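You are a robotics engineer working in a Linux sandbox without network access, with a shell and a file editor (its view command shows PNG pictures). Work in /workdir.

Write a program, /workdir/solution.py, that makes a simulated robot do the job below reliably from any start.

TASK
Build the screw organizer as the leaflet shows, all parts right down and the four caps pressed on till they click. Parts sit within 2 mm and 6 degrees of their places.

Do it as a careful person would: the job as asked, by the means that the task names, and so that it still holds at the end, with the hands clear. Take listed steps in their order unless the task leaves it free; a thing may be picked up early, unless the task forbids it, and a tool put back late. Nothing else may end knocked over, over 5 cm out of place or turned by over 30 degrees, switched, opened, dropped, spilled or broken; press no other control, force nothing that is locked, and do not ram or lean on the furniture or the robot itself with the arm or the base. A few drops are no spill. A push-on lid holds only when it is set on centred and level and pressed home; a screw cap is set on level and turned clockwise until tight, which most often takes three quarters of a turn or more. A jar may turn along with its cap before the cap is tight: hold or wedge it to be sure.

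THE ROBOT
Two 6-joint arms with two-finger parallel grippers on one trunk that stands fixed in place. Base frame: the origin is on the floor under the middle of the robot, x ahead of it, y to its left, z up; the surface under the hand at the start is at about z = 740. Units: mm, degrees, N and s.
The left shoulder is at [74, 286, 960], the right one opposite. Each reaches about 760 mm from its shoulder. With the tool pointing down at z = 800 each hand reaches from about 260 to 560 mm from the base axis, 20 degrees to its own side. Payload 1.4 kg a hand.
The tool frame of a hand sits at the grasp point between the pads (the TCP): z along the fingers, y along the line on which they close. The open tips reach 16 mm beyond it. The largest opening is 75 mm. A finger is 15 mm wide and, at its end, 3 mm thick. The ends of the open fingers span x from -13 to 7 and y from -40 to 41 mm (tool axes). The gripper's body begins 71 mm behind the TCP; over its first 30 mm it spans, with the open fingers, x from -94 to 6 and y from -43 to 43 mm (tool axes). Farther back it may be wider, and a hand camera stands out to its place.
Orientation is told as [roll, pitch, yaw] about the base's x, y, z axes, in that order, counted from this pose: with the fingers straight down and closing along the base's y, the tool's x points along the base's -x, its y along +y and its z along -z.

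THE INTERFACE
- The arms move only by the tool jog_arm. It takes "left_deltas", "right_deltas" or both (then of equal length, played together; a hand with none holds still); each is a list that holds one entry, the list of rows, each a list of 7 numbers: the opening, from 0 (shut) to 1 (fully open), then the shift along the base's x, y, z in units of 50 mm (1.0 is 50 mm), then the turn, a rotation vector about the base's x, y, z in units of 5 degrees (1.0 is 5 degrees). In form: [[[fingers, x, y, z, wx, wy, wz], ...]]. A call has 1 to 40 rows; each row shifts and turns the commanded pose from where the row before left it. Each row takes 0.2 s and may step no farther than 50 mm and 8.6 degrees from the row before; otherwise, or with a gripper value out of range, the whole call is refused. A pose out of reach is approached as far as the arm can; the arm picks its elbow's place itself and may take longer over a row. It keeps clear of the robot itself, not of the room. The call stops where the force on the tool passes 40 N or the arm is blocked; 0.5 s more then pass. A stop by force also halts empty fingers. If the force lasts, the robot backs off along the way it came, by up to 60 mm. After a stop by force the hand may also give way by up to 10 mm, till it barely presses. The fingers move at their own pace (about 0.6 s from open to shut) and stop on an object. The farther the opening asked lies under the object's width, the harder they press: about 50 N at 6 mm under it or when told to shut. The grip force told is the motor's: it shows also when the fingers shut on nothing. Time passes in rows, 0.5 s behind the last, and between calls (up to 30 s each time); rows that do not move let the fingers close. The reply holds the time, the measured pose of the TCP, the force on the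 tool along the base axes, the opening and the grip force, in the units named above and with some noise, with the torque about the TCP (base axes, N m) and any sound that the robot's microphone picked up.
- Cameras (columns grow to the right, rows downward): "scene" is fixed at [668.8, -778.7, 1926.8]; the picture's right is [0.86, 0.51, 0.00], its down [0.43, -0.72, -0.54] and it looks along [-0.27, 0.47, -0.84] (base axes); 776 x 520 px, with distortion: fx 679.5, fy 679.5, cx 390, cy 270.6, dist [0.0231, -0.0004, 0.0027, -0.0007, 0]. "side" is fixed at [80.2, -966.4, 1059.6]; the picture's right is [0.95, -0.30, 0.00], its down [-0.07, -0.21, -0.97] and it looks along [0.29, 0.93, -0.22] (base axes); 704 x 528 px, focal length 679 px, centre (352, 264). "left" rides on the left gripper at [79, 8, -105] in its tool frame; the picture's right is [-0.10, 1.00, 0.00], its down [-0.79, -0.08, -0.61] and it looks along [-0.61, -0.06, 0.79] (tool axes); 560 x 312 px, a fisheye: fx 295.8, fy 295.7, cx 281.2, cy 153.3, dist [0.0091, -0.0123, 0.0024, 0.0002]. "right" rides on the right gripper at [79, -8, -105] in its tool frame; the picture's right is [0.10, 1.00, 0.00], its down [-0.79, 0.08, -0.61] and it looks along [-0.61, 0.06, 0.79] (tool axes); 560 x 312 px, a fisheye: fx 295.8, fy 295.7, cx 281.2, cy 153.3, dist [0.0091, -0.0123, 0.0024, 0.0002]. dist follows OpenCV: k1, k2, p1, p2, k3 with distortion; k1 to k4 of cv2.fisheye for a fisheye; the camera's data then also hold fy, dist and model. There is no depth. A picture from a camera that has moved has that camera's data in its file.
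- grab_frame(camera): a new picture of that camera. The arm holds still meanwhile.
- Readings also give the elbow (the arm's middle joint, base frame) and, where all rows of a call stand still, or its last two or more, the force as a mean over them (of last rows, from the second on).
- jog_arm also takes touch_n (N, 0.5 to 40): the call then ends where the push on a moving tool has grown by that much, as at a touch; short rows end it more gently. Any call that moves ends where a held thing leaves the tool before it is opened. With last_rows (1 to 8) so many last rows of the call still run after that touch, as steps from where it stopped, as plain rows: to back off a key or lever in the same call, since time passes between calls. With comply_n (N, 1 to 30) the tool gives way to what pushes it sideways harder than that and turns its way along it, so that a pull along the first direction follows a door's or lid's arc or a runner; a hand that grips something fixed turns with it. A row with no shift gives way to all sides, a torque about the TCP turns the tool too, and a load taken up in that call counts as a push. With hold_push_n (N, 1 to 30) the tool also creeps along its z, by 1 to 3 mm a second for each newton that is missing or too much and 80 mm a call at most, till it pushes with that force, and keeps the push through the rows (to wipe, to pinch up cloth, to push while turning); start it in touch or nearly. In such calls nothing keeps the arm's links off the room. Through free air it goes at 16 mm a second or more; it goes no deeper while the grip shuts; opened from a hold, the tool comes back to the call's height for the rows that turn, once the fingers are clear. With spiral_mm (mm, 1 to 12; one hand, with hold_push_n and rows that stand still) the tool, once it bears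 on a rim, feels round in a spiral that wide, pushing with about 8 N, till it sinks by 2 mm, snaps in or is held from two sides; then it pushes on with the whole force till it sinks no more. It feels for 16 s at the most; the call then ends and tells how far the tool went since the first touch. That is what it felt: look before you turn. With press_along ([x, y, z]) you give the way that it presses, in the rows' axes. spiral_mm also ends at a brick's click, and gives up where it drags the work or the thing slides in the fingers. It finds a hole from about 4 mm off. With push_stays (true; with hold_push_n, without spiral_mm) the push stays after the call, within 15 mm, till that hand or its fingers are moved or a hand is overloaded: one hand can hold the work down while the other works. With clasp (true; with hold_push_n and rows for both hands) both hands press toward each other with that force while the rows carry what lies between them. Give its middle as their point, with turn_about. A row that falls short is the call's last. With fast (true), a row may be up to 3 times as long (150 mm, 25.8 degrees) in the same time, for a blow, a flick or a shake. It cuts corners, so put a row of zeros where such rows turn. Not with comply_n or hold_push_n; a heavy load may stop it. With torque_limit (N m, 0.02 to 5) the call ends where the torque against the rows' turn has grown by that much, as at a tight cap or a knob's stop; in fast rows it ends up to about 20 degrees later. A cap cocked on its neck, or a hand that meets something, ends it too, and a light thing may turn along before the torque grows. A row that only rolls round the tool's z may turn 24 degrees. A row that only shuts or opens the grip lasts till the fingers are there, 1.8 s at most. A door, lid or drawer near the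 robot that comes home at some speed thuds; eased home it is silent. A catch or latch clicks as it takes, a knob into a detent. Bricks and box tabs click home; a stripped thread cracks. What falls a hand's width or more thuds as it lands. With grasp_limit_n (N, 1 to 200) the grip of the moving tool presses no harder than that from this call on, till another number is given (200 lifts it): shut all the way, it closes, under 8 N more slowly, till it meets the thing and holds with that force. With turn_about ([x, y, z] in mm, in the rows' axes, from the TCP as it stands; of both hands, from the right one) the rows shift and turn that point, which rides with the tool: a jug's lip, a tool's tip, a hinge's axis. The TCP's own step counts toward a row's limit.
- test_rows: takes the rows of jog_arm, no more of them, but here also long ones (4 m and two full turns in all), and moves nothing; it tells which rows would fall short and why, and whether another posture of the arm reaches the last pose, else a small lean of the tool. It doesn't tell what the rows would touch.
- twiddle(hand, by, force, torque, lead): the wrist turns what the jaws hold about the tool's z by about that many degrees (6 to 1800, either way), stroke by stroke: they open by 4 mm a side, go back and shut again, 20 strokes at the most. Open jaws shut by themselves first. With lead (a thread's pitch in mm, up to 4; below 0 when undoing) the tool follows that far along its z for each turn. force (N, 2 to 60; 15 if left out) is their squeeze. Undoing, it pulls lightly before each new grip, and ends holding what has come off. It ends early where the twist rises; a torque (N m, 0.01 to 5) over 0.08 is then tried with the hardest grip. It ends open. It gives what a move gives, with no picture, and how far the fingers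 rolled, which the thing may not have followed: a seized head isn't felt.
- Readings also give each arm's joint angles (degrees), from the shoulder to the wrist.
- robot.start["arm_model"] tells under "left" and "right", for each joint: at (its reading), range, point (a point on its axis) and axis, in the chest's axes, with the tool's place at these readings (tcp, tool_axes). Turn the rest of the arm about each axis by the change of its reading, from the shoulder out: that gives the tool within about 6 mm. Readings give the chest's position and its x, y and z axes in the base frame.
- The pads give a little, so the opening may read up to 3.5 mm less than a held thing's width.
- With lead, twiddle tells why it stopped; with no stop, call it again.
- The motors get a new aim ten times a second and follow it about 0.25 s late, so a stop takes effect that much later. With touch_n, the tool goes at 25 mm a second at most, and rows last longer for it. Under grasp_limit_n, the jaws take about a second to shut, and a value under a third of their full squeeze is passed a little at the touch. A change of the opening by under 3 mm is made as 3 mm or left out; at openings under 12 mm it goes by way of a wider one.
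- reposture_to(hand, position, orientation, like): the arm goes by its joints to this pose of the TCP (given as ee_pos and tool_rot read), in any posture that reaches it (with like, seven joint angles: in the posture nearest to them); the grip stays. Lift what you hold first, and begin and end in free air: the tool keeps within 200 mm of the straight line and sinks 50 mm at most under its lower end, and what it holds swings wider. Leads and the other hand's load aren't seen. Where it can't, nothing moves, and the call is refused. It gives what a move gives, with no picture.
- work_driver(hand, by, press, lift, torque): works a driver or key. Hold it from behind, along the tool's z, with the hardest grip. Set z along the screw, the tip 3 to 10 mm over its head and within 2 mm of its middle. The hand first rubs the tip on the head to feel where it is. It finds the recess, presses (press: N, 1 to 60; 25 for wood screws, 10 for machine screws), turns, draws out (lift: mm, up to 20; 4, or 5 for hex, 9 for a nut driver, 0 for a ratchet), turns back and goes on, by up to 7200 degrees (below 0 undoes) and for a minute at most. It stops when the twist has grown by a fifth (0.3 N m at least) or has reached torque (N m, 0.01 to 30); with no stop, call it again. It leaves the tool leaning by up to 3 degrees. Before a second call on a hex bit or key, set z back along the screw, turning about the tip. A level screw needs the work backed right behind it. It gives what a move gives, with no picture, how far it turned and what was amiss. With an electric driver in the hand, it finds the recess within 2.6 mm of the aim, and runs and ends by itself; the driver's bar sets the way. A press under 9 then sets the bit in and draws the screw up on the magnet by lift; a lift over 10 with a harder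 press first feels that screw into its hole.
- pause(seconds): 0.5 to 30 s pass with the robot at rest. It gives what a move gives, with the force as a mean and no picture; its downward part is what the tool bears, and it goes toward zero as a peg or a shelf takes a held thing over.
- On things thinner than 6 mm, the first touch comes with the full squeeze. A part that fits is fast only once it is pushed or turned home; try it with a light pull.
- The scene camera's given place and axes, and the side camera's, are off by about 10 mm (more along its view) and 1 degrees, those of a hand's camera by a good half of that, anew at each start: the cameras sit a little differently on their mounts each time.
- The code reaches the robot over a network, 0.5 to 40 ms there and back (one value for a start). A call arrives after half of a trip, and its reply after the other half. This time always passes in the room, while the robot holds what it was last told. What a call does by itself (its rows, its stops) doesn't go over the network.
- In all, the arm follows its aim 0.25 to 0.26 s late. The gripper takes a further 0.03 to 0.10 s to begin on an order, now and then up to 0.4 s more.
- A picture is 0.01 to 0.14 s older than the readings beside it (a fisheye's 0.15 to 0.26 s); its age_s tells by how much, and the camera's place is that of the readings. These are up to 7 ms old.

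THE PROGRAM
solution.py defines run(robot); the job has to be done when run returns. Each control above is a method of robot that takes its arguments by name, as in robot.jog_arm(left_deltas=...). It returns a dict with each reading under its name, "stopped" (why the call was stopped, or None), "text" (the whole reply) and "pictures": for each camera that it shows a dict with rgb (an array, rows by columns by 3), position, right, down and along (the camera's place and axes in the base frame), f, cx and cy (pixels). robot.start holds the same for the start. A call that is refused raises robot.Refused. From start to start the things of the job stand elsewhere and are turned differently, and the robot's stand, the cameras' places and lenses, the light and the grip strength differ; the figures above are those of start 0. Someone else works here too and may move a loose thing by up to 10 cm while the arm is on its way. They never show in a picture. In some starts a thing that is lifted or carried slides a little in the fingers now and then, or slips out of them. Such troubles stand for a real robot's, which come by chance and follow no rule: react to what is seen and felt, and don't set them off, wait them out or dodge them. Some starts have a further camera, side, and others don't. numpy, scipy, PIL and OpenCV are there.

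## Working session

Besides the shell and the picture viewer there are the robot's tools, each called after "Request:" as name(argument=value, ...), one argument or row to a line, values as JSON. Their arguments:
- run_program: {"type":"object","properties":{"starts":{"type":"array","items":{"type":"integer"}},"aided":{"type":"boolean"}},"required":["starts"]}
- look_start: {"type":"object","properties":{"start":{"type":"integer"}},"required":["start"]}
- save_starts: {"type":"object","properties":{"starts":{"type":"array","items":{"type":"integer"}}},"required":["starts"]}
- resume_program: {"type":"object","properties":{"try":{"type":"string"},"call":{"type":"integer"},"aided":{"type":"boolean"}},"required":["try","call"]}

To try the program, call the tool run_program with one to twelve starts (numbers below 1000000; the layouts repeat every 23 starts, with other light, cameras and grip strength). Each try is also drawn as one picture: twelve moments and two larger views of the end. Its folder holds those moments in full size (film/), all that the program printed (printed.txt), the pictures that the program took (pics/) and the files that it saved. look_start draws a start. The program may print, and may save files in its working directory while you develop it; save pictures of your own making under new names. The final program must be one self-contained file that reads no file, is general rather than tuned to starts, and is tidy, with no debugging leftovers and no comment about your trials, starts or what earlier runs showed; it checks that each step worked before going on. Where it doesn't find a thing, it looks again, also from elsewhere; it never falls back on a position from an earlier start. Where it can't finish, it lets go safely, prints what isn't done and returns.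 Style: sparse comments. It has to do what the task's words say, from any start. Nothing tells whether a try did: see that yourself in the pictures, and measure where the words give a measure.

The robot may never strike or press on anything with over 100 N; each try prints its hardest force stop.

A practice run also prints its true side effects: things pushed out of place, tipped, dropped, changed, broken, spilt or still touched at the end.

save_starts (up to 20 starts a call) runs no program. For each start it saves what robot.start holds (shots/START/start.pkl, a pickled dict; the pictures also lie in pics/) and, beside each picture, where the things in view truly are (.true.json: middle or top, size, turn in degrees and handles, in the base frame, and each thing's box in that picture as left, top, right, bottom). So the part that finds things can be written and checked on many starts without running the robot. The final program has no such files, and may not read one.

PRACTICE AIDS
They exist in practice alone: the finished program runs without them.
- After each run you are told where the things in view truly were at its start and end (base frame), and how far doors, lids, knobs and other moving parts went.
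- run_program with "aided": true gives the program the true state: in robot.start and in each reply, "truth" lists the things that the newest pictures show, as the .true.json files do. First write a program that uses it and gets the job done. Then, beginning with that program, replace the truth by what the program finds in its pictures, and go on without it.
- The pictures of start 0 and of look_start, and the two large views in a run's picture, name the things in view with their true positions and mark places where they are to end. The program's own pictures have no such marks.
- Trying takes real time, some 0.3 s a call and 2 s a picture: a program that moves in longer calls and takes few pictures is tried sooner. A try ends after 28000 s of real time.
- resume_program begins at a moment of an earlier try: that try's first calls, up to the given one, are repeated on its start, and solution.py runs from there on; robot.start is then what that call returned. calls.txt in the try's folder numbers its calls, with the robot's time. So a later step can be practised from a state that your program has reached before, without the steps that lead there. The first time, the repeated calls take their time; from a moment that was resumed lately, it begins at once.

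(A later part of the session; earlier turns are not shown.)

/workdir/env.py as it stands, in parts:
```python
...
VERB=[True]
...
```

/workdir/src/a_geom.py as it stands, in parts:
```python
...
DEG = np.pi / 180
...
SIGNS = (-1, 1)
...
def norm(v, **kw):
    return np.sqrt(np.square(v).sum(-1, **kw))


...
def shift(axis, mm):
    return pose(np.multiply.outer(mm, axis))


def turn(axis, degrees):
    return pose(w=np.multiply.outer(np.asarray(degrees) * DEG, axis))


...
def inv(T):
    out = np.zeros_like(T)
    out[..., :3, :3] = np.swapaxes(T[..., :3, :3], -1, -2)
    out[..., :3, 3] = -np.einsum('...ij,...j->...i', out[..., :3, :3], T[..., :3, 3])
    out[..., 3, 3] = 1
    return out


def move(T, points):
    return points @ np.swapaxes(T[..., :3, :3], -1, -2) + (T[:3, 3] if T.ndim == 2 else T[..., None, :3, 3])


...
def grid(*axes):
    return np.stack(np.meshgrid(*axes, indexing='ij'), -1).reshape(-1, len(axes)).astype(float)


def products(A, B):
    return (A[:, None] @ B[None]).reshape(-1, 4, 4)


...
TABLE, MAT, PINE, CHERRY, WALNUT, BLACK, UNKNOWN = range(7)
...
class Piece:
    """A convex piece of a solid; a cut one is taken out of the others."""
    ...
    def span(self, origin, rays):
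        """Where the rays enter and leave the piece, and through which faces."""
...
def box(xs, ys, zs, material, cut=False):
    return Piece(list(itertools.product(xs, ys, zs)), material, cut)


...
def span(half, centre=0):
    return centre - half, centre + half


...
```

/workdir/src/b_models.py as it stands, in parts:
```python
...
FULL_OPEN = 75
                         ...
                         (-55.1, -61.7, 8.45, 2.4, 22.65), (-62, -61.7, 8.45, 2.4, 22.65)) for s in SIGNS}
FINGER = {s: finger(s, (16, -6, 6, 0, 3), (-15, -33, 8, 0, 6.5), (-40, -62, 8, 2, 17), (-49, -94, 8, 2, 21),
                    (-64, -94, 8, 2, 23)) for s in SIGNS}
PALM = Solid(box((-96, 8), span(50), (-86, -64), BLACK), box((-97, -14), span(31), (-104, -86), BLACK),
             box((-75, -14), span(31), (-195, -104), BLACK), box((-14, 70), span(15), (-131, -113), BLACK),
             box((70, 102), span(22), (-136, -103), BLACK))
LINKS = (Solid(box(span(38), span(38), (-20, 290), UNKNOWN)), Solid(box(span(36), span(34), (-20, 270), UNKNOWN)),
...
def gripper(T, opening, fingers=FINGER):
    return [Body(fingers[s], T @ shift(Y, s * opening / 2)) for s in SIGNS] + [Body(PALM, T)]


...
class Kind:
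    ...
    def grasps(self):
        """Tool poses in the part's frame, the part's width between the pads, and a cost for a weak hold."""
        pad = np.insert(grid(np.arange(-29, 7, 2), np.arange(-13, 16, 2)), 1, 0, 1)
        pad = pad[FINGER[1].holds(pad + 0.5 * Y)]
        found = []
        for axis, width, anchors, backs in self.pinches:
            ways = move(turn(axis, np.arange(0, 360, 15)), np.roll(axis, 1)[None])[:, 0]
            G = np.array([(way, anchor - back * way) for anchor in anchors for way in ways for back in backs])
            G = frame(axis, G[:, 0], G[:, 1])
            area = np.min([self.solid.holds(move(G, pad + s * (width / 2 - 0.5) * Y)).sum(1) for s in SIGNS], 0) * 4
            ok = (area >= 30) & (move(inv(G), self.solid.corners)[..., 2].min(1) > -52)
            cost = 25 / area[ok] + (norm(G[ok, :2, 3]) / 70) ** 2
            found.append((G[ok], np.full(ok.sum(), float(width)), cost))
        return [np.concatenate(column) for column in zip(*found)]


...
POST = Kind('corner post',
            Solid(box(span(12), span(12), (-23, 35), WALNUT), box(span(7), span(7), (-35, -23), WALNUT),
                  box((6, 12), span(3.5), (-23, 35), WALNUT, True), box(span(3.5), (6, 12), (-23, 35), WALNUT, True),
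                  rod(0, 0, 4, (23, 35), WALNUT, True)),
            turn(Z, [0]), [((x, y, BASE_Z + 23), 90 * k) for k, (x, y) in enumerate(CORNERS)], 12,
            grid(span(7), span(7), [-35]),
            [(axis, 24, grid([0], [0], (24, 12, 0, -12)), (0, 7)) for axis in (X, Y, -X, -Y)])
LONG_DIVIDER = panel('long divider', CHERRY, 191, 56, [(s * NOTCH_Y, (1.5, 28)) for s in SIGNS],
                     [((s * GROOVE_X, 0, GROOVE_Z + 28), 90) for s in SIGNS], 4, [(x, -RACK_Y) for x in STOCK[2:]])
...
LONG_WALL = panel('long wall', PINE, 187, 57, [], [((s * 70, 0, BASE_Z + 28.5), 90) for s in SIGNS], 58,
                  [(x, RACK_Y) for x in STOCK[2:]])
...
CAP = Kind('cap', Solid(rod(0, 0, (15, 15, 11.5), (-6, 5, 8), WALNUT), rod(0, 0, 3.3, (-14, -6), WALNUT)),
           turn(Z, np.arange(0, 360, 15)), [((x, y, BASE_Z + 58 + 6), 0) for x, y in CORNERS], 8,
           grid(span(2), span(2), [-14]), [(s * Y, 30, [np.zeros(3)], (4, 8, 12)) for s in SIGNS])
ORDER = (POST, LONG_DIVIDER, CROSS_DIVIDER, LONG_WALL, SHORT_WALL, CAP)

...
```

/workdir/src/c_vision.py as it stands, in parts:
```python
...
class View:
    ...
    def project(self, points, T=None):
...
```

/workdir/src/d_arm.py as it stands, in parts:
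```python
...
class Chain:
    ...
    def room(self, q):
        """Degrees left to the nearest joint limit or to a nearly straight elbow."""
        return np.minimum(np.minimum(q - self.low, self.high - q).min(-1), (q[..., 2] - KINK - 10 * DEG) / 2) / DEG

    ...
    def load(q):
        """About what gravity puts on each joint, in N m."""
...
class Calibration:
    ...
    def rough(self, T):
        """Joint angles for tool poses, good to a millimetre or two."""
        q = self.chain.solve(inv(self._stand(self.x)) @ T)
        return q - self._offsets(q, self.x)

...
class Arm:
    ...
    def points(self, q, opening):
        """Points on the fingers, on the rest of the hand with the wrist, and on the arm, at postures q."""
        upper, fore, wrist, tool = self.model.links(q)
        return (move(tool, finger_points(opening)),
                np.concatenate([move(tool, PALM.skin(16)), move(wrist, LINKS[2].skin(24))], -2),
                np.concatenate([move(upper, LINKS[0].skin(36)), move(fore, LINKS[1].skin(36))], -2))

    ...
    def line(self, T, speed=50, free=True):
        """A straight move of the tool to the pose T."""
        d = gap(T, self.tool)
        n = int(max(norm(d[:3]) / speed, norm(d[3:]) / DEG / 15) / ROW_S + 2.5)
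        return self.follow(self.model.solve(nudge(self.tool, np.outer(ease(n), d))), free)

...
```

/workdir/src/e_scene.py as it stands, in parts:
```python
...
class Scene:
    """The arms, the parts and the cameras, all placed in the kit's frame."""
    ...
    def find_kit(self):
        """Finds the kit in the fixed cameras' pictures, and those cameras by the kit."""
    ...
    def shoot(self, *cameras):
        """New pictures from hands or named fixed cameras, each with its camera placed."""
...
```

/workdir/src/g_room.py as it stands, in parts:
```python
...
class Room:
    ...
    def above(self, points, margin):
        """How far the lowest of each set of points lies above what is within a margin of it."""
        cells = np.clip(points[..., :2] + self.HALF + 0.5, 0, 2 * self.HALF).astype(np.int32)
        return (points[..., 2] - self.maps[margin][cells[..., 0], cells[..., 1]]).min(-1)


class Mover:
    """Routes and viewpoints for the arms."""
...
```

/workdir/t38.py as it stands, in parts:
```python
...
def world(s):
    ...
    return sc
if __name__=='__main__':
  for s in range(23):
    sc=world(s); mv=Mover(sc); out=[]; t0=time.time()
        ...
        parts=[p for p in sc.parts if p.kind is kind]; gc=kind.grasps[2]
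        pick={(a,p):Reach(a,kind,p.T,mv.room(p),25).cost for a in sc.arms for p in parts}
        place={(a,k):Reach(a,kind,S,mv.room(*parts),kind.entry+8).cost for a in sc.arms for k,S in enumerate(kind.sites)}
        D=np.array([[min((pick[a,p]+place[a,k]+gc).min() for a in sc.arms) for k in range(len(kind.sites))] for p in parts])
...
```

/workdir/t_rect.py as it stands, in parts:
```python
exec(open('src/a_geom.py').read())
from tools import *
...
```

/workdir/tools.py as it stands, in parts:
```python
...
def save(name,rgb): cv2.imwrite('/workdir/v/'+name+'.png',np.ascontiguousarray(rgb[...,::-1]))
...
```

```bash
cd /workdir && cat > t40.py <<'EOF'
from env import *
from t38 import world
VERB[0]=False
ims=[]
for s in (0,3):
    st=load(s)
    if 'side' not in st['pictures']: continue
    class R(Fake):
        def grab_frame(self,camera): return self.start
    sc=Scene(R(st)); sc.find_kit()
    v,=sc.shoot('side'); a=sc.arms[1]
    k=4; im=cv2.resize(np.clip(v.smooth*1.8,0,255).astype(np.uint8),None,fx=k,fy=k,interpolation=cv2.INTER_CUBIC)
    T=a.tool
    for b in gripper(T,75):
        for p in b.solid.adds:
            u=(v.project(move(b.T,p.corners))+.5)*k
            if b.solid is PALM:
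                for i,j in p.lines: cv2.line(im,tuple(u[i].astype(int)),tuple(u[j].astype(int)),(0,255,0),1,cv2.LINE_AA)
    c=((v.project(move(T,np.array([[0,0,-70.]])))[0])*k).astype(int)
    im=cv2.copyMakeBorder(im,400,400,400,400,0)[c[1]+400-400:c[1]+400+400,c[0]+400-450:c[0]+400+450]
    ims.append(im)
save('hand',np.hstack(ims))
EOF
python3 t40.py
```

```text
(no output)
```

View /workdir/v/hand.png

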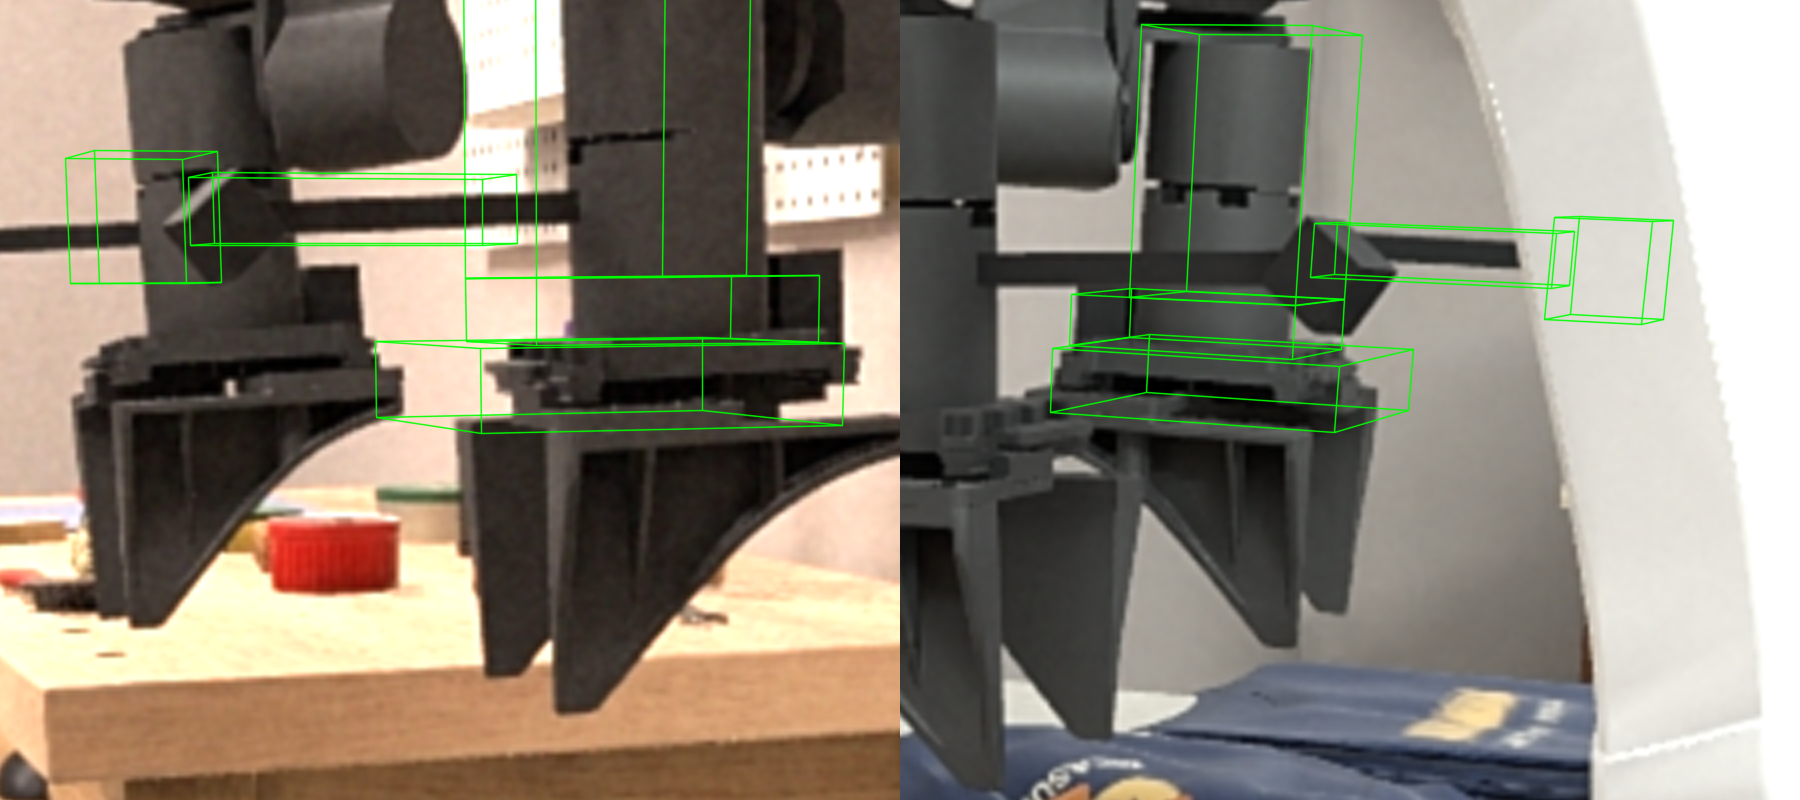

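```bash
cd /workdir && python3 - <<'EOF'
s=open('src/a_geom.py').read()
open('src/a_geom.py','w').write(s)
s=open('src/b_models.py').read()
s=s.replace("""             box((70, 102), span(22), (-136, -103), BLACK))""","""             Piece([(x, y, z) for x, z in ((89, -97), (69, -113), (85, -134), (105, -118)) for y in span(22)], BLACK))""")
s=s.replace("(-40, -62, 8, 2, 17), (-49, -94, 8, 2, 21),","(-40, -60, 8, 2, 17), (-53, -94, 8, 2, 22),")
s=s.replace("np.arange(0, 360, 15)), np.roll","np.arange(0, 360, 7.5)), np.roll")
s=s.replace("""            [(axis, 24, grid([0], [0], (24, 12, 0, -12)), (0, 7)) for axis in (X, Y, -X, -Y)])""",
"""            [(axis, 24, grid([0], [0], (29, 20, 8, -4, -15)), (0, 7)) for axis in (X, Y, -X, -Y)]
            + [(s * Z, 70, [np.zeros(3)], (6, 10)) for s in SIGNS])""")
s=s.replace("cost = 25 / area[ok] + (norm(G[ok, :2, 3]) / 70) ** 2","cost = 25 / area[ok] + (norm(G[ok, :2, 3]) / 70) ** 2 + 2 * (width > 60)")
s=s.replace("[np.zeros(3)], (4, 8, 12)) for s in SIGNS])\nORDER","[np.zeros(3)], (5, 8, 11, 14)) for s in SIGNS])\nORDER")
open('src/b_models.py','w').write(s)
EOF
cat > src/h_plan.py <<'EOF'


# ---------------------------------------------------------------- choosing grasps

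NEVER = 1000.0
SPREAD = 16


def leaned(kind, T, degrees):
    """A standing panel's pose, leaning over its lower edge."""
    foot = shift(Z, kind.solid.low[2] * np.sign(T[2, 2]))
    return T @ foot @ turn(X, degrees) @ inv(foot)


class Reach:
    """What each grasp costs one arm with the part resting at T, if the hand comes from above and leaves by lift.

    A standing panel may lean a little where the arm does not get there otherwise.
    """

    def __init__(self, arm, kind, T, room, lift, slack=0):
        standing = bool(kind.stock) and abs(T[2, 2]) > 0.9
        leans = slack * np.array([0, -0.5, 0.5, -1, 1] if standing and slack else [0])
        poses = np.concatenate([leaned(kind, T, lean) @ kind.twins for lean in leans])
        costs = self._costs(arm, kind, poses, room, lift) + np.repeat(abs(leans) * 0.8, len(kind.twins))[:, None]
        self.cost, self.poses = costs.min(0), poses[costs.argmin(0)]

    @staticmethod
    def _costs(arm, kind, poses, room, lift):
        G, widths, _ = kind.grasps
        tools, openings = products(poses, G), np.tile(np.minimum(widths + SPREAD, FULL_OPEN), len(poses))
        cost = np.full(len(tools), NEVER)
        i = np.flatnonzero((abs(tools[:, 2, 1]) < 0.42) & (tools[:, 2, 2] < 0.05) & (tools[:, 2, 3] > 5))
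        q, raised = arm.model.rough(tools[i]), arm.model.rough(shift(Z, lift) @ tools[i])
        free = np.minimum(arm.chain.room(q), arm.chain.room(raised))
        ok = (free > 3) & (abs(q - raised).max(1) < 60 * DEG)
        for k in np.array_split(np.flatnonzero(ok), ok.sum() // 300 + 1):
            fingers, hand, limbs = arm.points(q[k], openings[i[k]])
            tight, loose = room.above(fingers, 2), room.above(fingers, 5)
            body = np.min([room.above(hand, 5), room.above(limbs, 18) - 10], 0)
            price = (8 / free[k] + 1.5 * np.exp(-np.maximum(tight, 0) / 2) + 0.6 * np.exp(-np.maximum(loose, 0) / 3)
                     + 2 * np.exp(-np.maximum(body, 0) / 5) + np.exp(-np.maximum(room.above(hand, 18), 0) / 10)
                     + 0.8 * (1 + tools[i[k], 2, 2]) + 12 * tools[i[k], 2, 1] ** 2)
            cost[i[k]] = np.where((tight > 0.5) & (body > 3), price, NEVER)
        return cost.reshape(len(poses), -1)
EOF
sed -i 's/PALM.skin(16)/PALM.skin(12)/' src/d_arm.py
sed -i 's/mv.room(p),25).cost/mv.room(p),20,7).cost/; s/kind.entry+8).cost/kind.entry+8,4).cost/; s/for s in range(23):/for s in (map(int,sys.argv[1:]) if sys.argv[1:] else range(23)):/' t38.py
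(python3 t38.py 0 1 2 3 4 5 6 7 8 9 10 11 > /tmp/a.txt &  python3 t38.py 12 13 14 15 16 17 18 19 20 21 22 > /tmp/b.txt; wait; cat /tmp/a.txt /tmp/b.txt)
```

```text
0 [ 395 -120]  1.3 1.4 1.2 0.9 | 0.6 0.8 | 1.0 1.1 | 1.8 1.1 | 1.2 0.9 | 2.2 1.3 1.0 2.4
1 [495  30]  1.8 2.2 0.6 1.0 | 1.9 4.4 | 1.8 2.2 | 5.8 4.3 | 0.9 2.0 | 3.7 1.5 1.5 [lr>lr 180]
2 [445  30]  1.2 1.3 [l>lr 90] 0.6 | 1.0 1.4 | 1.5 1.9 | 0.8 1.7 | 0.8 1.5 | 2.6 1.4 1.0 1.6
3 [445 -70]  1.4 1.3 2.8 2.1 | 0.8 1.2 | 1.2 1.4 | 5.5 1.2 | 2.0 1.0 | 1.7 1.2 2.7 0.9
4 [495  30]  1.6 [->lr 90] 1.6 0.6 | 1.9 4.4 | 1.8 2.2 | 5.8 4.3 | 0.9 2.0 | 3.2 1.5 1.5 1.9
5 [495  30]  2.9 1.6 0.6 1.0 | 1.9 4.4 | 1.8 2.2 | 5.8 4.3 | 0.9 2.0 | 4.8 1.3 1.7 1.8
6 [445 -70]  [->lr 90] [l>lr 90] 0.7 [l>lr 90] | 0.8 1.2 | 1.2 1.4 | 5.5 1.2 | 2.1 1.0 | 1.5 [->lr 25] 1.7 0.8
7 [ 545 -220]  [->r 0] [->r 0] 0.7 0.7 | 2.2 [->r ] | 1.5 1.7 | 10.4 [->- ] | 1.5 2.5 | [->lr 34] 1.4 1.8 1.2
8 [445  30]  1.0 0.6 1.7 0.9 | 1.0 1.4 | 1.5 1.9 | 0.8 1.7 | 0.8 1.4 | 1.6 1.3 1.2 1.5
9 [395  30]  1.1 1.4 0.8 1.1 | 0.8 1.0 | 1.3 1.6 | 0.6 1.1 | 1.1 0.6 | 1.8 1.3 1.1 1.6
10 [ 545 -220]  [->r 0] 3.7 1.3 0.7 | 2.2 [->r ] | 1.5 1.7 | 10.4 [->- ] | 1.5 2.5 | [->lr 34] 1.4 1.5 1.9
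11 [445 -20]  1.4 1.2 1.0 0.9 | 0.9 1.2 | 1.3 1.6 | 0.9 2.1 | 0.9 2.4 | [->lr 34] 1.3 1.6 1.1
12 [495  30]  1.3 1.6 [lr>lr 90] 1.1 | 1.9 4.4 | 1.8 2.2 | 5.8 4.3 | 0.9 2.0 | [->lr 0] 1.3 1.7 1.2
13 [445 -20]  1.3 1.1 1.6 1.3 | 0.9 1.2 | 1.3 1.6 | 0.9 2.1 | 0.9 2.4 | [->lr 180] 1.3 1.2 1.9
14 [395  30]  1.0 1.3 1.5 1.2 | 0.8 1.0 | 1.3 1.6 | 0.6 1.1 | 1.1 0.6 | 1.7 1.3 1.1 2.3
15 [495  30]  1.8 1.8 0.6 [r>lr 90] | 1.9 4.4 | 1.8 2.2 | 5.8 4.3 | 0.9 2.0 | [r>lr 142] 1.5 1.7 1.0
16 [495  30]  [l>lr 90] 0.8 1.3 1.0 | 1.9 4.4 | 1.8 2.2 | 5.8 4.3 | 0.9 2.0 | 1.8 1.5 1.4 1.6
17 [395 -20]  0.9 1.3 [->lr 90] 4.5 | 0.7 0.9 | 1.3 1.2 | 0.8 1.4 | 0.7 1.8 | 2.2 1.2 1.0 [r>lr 180]
18 [495  30]  3.2 1.5 1.7 1.3 | 1.9 4.4 | 1.8 2.2 | 5.7 4.3 | 0.9 2.0 | 1.8 1.3 1.7 1.6
19 [495  30]  1.5 [->lr 90] 1.7 0.6 | 1.9 4.4 | 1.8 2.2 | 5.8 4.3 | 0.9 2.0 | 2.9 1.3 1.7 [lr>lr 180]
20 [ 545 -220]  3.7 2.0 0.6 0.7 | 2.2 [->r ] | 1.5 1.7 | 10.4 [->- ] | 1.5 2.5 | [->lr 34] 1.7 1.2 1.0
21 [ 445 -120]  2.9 1.8 0.8 1.1 | 0.8 1.1 | 1.1 1.3 | 4.0 1.6 | 1.4 1.2 | 2.6 1.2 0.9 2.1
22 [ 545 -120]  [->r 90] [l>lr 0] 0.6 1.3 | 1.9 [->lr ] | 1.5 1.7 | [l>lr ] [->- ] | 3.0 3.2 | 1.9 1.4 2.0 2.0
```

```bash
cd /workdir && cat > t39.py <<'EOF'
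from t38 import *
def why(arm,kind,T,room,lift,tag=''):
    G, widths, _ = kind.grasps
    tools, openings = T @ products(kind.twins, G), np.tile(np.minimum(widths + SPREAD, FULL_OPEN), len(kind.twins))
    i = np.flatnonzero((abs(tools[:, 2, 1]) < 0.42) & (tools[:, 2, 2] < 0.05) & (tools[:, 2, 3] > 5))
    q, raised = arm.model.rough(tools[i]), arm.model.rough(shift(Z, lift) @ tools[i])
    f0=arm.chain.room(q); free = np.minimum(f0, arm.chain.room(raised)); ok=free>0
    s=f'{tag} {arm.hand[0]} ik {(f0>0).sum()} lift {ok.sum()} room {f0.max():.0f}'
    if ok.any():
        fingers, hand, limbs = arm.points(q[ok], openings[i][ok])
        m=np.array([room.above(fingers, 2),room.above(hand, 5), room.above(limbs, 18) - 10,free[ok]*2]).T
        k=np.argmax(np.minimum(m,10).sum(1)+np.minimum(m.min(1),10)); t=tools[i][ok][k]
        cells=np.clip(hand[k][:,:2]+room.HALF+.5,0,2*room.HALF).astype(int); w=(hand[k][:,2]-room.maps[5][cells[:,0],cells[:,1]]).argmin()
        s+=f' best {m[k].round()} q {(q[ok][k]/DEG).round()} tcp {t[:3,3].round()} z {t[:3,2]} camz {t[2,0]:.1f} w {openings[i][ok][k]} hit {hand[k][w].round()}'
    if ok.any() or f0.max()>-4: print(s)
def built(sc,upto):
    for kind in ORDER[:ORDER.index(upto)]:
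        for p,S in zip([p for p in sc.parts if p.kind is kind],kind.sites): p.T=S
if __name__=='__main__':
  for s in (7,22):
    print(s)
    sc=world(s); mv=Mover(sc); built(sc,LONG_DIVIDER); ps=[p for p in sc.parts if p.kind is LONG_DIVIDER]; ps[0].T=None
    for lean in (-4,-7,-10,-13): why(sc.arms[1],LONG_DIVIDER,leaned(LONG_DIVIDER,ps[1].T,lean),mv.room(ps[1]),20,f'div {lean}')
    sc=world(s); mv=Mover(sc); built(sc,LONG_WALL); ps=[p for p in sc.parts if p.kind is LONG_WALL]; ps[0].T=None
    for lean in (-4,-7,-10,-13):
        for a in sc.arms: why(a,LONG_WALL,leaned(LONG_WALL,ps[1].T,lean),mv.room(ps[1]),20,f'wall {lean}')
    for lean in (0,-2,-4,-6,-8): why(sc.arms[1],LONG_WALL,leaned(LONG_WALL,LONG_WALL.sites[1],lean),mv.room(ps[1]),62,f'site {lean}')
  for s,kind,j in ((4,POST,1),(6,POST,0),(7,POST,0),(7,POST,1),(10,POST,0),(19,POST,1),(22,POST,0),(17,POST,2),(6,CAP,1),(7,CAP,0),(11,CAP,0),(12,CAP,0),(13,CAP,0)):
    sc=world(s); mv=Mover(sc); p=[p for p in sc.parts if p.kind is kind][j]; print(s,kind.name,p.info['centre'],p.info['yaw'],p.info['tilt'],p.T[:3,3])
    for a in sc.arms: why(a,kind,p.T,mv.room(p),20)
EOF
python3 t39.py
```

```text
7
div -7 r ik 8 lift 4 room 3 best [ 29. -72.  14.   4.] q [-5. 80. 29. 50. 66. 77.] tcp [  81. -268.   59.] z [ 0.05 -0.92 -0.38] camz -0.9 w 22.0 hit [  77. -117.   13.]
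div -10 r ik 198 lift 170 room 9 best [34. 43. 13. 10.] q [-12.  72.  37.  50.  42.  74.] tcp [  78. -281.   60.] z [ 0.12 -0.71 -0.7 ] camz -0.7 w 22.0 hit [  55. -150.   62.]
div -13 r ik 347 lift 334 room 14 best [33. 63. 13. 11.] q [ -14.   73.   37.   51.   19. -105.] tcp [  75. -320.   61.] z [ 0.21 -0.38 -0.9 ] camz 0.4 w 22.0 hit [  21. -207.   72.]
wall -4 r ik 74 lift 74 room 9 best [ 26. -43.  16.   9.] q [ 18.  88.  32.  -9. -70. -25.] tcp [ 84. 262.  58.] z [ 0.01  0.99 -0.13] camz -1.0 w 22.0 hit [ 67. 151. -21.]
wall -7 l ik 0 lift 0 room -1
wall -7 r ik 114 lift 114 room 11 best [ 25. -44.  15.  15.] q [ 18.  85.  39. -13. -70. -28.] tcp [ 81. 262.  58.] z [ 0.02  0.99 -0.13] camz -1.0 w 22.0 hit [ 69. 151. -22.]
wall -10 l ik 412 lift 332 room 8 best [33. 21.  4.  4.] q [  -9.   77.   31.   56.   28. -100.] tcp [ 78. 313.  62.] z [ 0.15 -0.5  -0.85] camz 0.5 w 22.0 hit [ 24. 475. 186.]
wall -10 r ik 166 lift 164 room 13 best [ 24. -45.  15.  20.] q [ 18.  82.  44. -17. -69. -30.] tcp [ 78. 262.  57.] z [ 0.02  0.99 -0.13] camz -1.0 w 22.0 hit [ 70. 151. -23.]
wall -13 l ik 718 lift 678 room 14 best [23. 64.  3. 10.] q [ -15.   73.   37.   51.   19. -105.] tcp [ 75. 277.  62.] z [ 0.21 -0.38 -0.9 ] camz 0.4 w 22.0 hit [ 21. 390.  73.]
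wall -13 r ik 264 lift 258 room 15 best [  6. -26.  16.   0.] q [ 18.  85.  24.  41. -39. 113.] tcp [ 75. 246.  61.] z [ 0.16  0.71 -0.69] camz 0.7 w 22.0 hit [ 65. 108.  59.]
site -6 r ik 196 lift 0 room 2
site -8 r ik 706 lift 16 room 8 best [-26.  12.  13.   1.] q [-1. 71. 39. 61. -0. 89.] tcp [ 69. -48.  35.] z [ 0.14 -0.   -0.99] camz 0.0 w 22.0 hit [ 10. -40.  91.]
22
div -10 r ik 248 lift 194 room 7 best [29. 47. 13. 10.] q [-4. 70. 38. 58. 37. 85.] tcp [  79. -286.   56.] z [ 0.14 -0.61 -0.78] camz -0.6 w 22.0 hit [  78. -152.   80.]
div -13 r ik 426 lift 404 room 13 best [33. 77. 13. 11.] q [ -14.   71.   38.   54.   12. -104.] tcp [  75. -394.   61.] z [ 0.22 -0.26 -0.94] camz 0.3 w 22.0 hit [  18. -285.   86.]
wall -10 l ik 522 lift 396 room 7 best [35. 82. 12.  8.] q [-7. 69. 36. 60. 29. 83.] tcp [ 78. 313.  62.] z [ 0.15 -0.5  -0.85] camz -0.5 w 22.0 hit [ 19. 352. 104.]
wall -13 l ik 898 lift 842 room 13 best [34. 78. 12. 16.] q [ -11.   69.   42.   53.   12. -101.] tcp [ 75. 228.  62.] z [ 0.22 -0.26 -0.94] camz 0.3 w 22.0 hit [ 18. 337.  87.]
wall -13 r ik 4 lift 4 room 2 best [ 32. -98.  17.   0.] q [ 25.  89.  24.   5. -59. -38.] tcp [ 76. 221.  58.] z [ 0.06  0.97 -0.25] camz -0.9 w 22.0 hit [ 69.  87. -13.]
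site -4 r ik 0 lift 0 room -3
site -6 r ik 312 lift 0 room 6
site -8 r ik 614 lift 170 room 10 best [ 8. 30. 12.  4.] q [  4.  66.  43.  58. -45. -85.] tcp [ 63. -60.  76.] z [ 0.1   0.71 -0.7 ] camz -0.7 w 22.0 hit [  61. -111.  115.]
4 corner post [670.0, 218.0, 752.0] 93.0 90 [175. 188.  12.]
 l ik 18 lift 18 room 36 best [-43.   9.  12.  32.] q [ -9.  66.  57.  19.  -7. -10.] tcp [169. 188.  20.] z [ 0.61  0.03 -0.79] camz -0.6 w 75.0 hit [139. 236.  79.]
6 corner post [603.0, 158.0, 752.0] 92.0 90 [158. 228.  12.]
 l ik 54 lift 45 room 41 best [-18.  11.  12.  25.] q [-15.  67.  50.  40.  -7. -16.] tcp [154. 228.  21.] z [ 0.38  0.01 -0.92] camz -0.4 w 75.0 hit [ 34. 246.  77.]
 r ik 3 lift 3 room 3 best [ -44. -114.    3.    2.] q [50. 94. 25. -9. 46. 16.] tcp [148. 228.  15.] z [ 0.97  0.03 -0.26] camz -1.0 w 75.0 hit [ 27. 245. -48.]
7 corner post [678.0, 43.0, 775.0] 84.0 0 [133. 263.  35.]
 l ik 64 lift 63 room 29 best [18. -9.  2. 27.] q [-26.  67.  52.   9. -16. -12.] tcp [127. 264.  68.] z [ 0.79 -0.08 -0.61] camz -0.8 w 40.0 hit [-23. 270.  57.]
 r ik 35 lift 35 room 13 best [ -0. -30.  15.  15.] q [ 37.  82.  39. -12.  42.  14.] tcp [133. 263.  64.] z [ 0.96 -0.1  -0.26] camz -1.0 w 40.0 hit [ -8. 268.  -7.]
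7 corner post [718.0, 123.0, 775.0] 177.0 0 [173. 343.  35.]
 l ik 60 lift 60 room 28 best [54. -9.  2. 20.] q [-17.  70.  45.  12. -11.  -9.] tcp [167. 343.  68.] z [ 0.79 -0.04 -0.61] camz -0.8 w 40.0 hit [ 35. 328.  57.]
10 corner post [716.0, 18.0, 775.0] -154.0 0 [171. 238.  35.]
 l ik 4 lift 4 room 3 best [-10. -90. -12.   6.] q [-13.  90.  30. -19.  51.   9.] tcp [168. 244.  65.] z [ 0.43 -0.89 -0.13] camz -1.0 w 40.0 hit [ 91. 352. -24.]
 r ik 40 lift 40 room 18 best [-5. -7. 13. 20.] q [ 26.  77.  44. -10.  -0.  -0.] tcp [165. 235.  67.] z [ 0.83  0.41 -0.38] camz -0.9 w 40.0 hit [ 41. 150.  15.]
19 corner post [656.0, 324.0, 752.0] -93.0 90 [161. 294.  12.]
 l ik 18 lift 18 room 39 best [ 4. -6. 12. 25.] q [ 3. 68. 50. 31.  3.  5.] tcp [156. 294.  21.] z [ 0.5  -0.03 -0.87] camz -0.5 w 75.0 hit [ 32. 323.  60.]
22 corner post [699.0, 54.0, 752.0] 72.0 90 [154. 174.  12.]
 l ik 12 lift 12 room 26 best [  4. -59.  13.  24.] q [-22.  75.  48.   4.  -3.  -2.] tcp [146. 176.  18.] z [ 0.75 -0.25 -0.61] camz -0.8 w 75.0 hit [ 29. 238.   7.]
17 corner post [207.0, 302.0, 752.0] -93.0 90 [-188.  322.   12.]
 l ik 356 lift 356 room 45 best [-19. -17.  21.  71.] q [ -1.  24. 140.  31.  -1.   2.] tcp [-185.  322.   22.] z [-0.26  0.01 -0.97] camz 0.3 w 75.0 hit [-245.  347.  138.]
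 r ik 86 lift 86 room 39 best [-133.  -97.   14.    7.] q [ 75.  76.  33.  40.  -6. -10.] tcp [-189.  311.   18.] z [ 0.03  0.5  -0.87] camz -0.5 w 40.0 hit [-217.  186.   58.]
6 cap [485.0, -215.0, 760.0] -173.0 25 [  38.74 -145.15   22.72]
 l ik 336 lift 334 room 30 best [-1. 16. 13. 22.] q [-49.  72.  46.  19.  16.  53.] tcp [  36. -136.   33.] z [ 0.22 -0.66 -0.72] camz -0.6 w 46.0 hit [29. -3. 43.]
 r ik 1642 lift 1636 room 50 best [ 1. 31. 18. 95.] q [ 15.  31. 120.   0.  -3. -67.] tcp [  33. -148.   35.] z [ 0.43  0.18 -0.88] camz -0.2 w 46.0 hit [ -34. -248.   92.]
7 cap [670.0, -321.0, 751.0] 174.0 34 [ 123.33 -100.82   13.49]
 r ik 528 lift 522 room 38 best [ 1. 11. 12. 46.] q [-1. 60. 71.  7.  3.  4.] tcp [ 114. -100.   24.] z [ 0.66 -0.07 -0.75] camz -0.7 w 46.0 hit [-14. -64.  38.]
11 cap [580.0, -102.0, 751.0] 137.0 34 [133.77 -80.86  13.49]
 l ik 440 lift 440 room 32 best [ 5.  9. 13. 17.] q [-36.  74.  42.  22.   2. -10.] tcp [127. -75.  24.] z [ 0.5  -0.42 -0.75] camz -0.6 w 46.0 hit [26. 12. 36.]
 r ik 928 lift 912 room 39 best [ 5. 27. 13. 10.] q [28. 74. 36. 56. 32. 52.] tcp [128. -76.  25.] z [ 0.41 -0.38 -0.83] camz -0.5 w 46.0 hit [32. 12. 54.]
12 cap [642.0, -63.0, 751.0] 147.0 0 [147. -93.  14.]
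 l ik 280 lift 280 room 27 best [  8. -16.  13.  26.] q [-32.  74.  49.   3.   1.   1.] tcp [138. -87.  23.] z [ 0.67 -0.43 -0.61] camz -0.8 w 46.0 hit [40.  3. 11.]
 r ik 480 lift 476 room 35 best [ 9. 21. 13. 17.] q [25. 73. 42. 30. 17. 23.] tcp [138. -93.  25.] z [ 0.61 -0.03 -0.79] camz -0.6 w 46.0 hit [ 10. -64.  48.]
13 cap [619.0, -167.0, 751.0] 169.0 180 [ 174. -147.    8.]
 l ik 116 lift 116 room 16 best [-35. -44.  16.   4.] q [-40.  87.  28.   4.   1.   1.] tcp [ 165. -139.   15.] z [ 0.65 -0.57 -0.5 ] camz -0.9 w 46.0 hit [ 63. -21. -17.]
 r ik 792 lift 782 room 41 best [-14.   9.  12.  54.] q [15. 56. 78.  8.  7.  9.] tcp [ 165. -148.   19.] z [ 0.61  0.04 -0.79] camz -0.6 w 46.0 hit [  38. -179.   42.]
```

```bash
cd /workdir; ls; wc -l src/*.py dev/*.py
```

```text
build.py
crops.py
dev
dev0.py
env.py
exp1.py
exp1fits.pkl
fits.pkl
kitpar.py
mounts.pkl
old
par.pkl
pics
runs
shots
solution.py
src
start0
t1.py
t10.py
t11.py
t12.py
t13.py
t14.py
t15.py
t16.py
t17.py
t18.py
t2.py
t20.py
t21.py
t22.py
t23.py
t24.py
t25.py
t26.py
t27.py
t28.py
t29.py
t3.py
t30.py
t31.py
t32.py
t33.py
t34.py
t35.py
t36.py
t37.py
t38.py
t39.py
t4.py
t40.py
t5.py
t6.py
t7.py
t8.py
t9.py
t_rect.py
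tools.py
v
  256 src/a_geom.py
  134 src/b_models.py
  264 src/c_vision.py
  347 src/d_arm.py
  135 src/e_scene.py
  148 src/f_find.py
  146 src/g_room.py
   45 src/h_plan.py
  111 src/j_look.py
   44 dev/dyn.py
   40 dev/dyn2.py
   24 dev/log.py
   24 dev/survey.py
 1718 total
```

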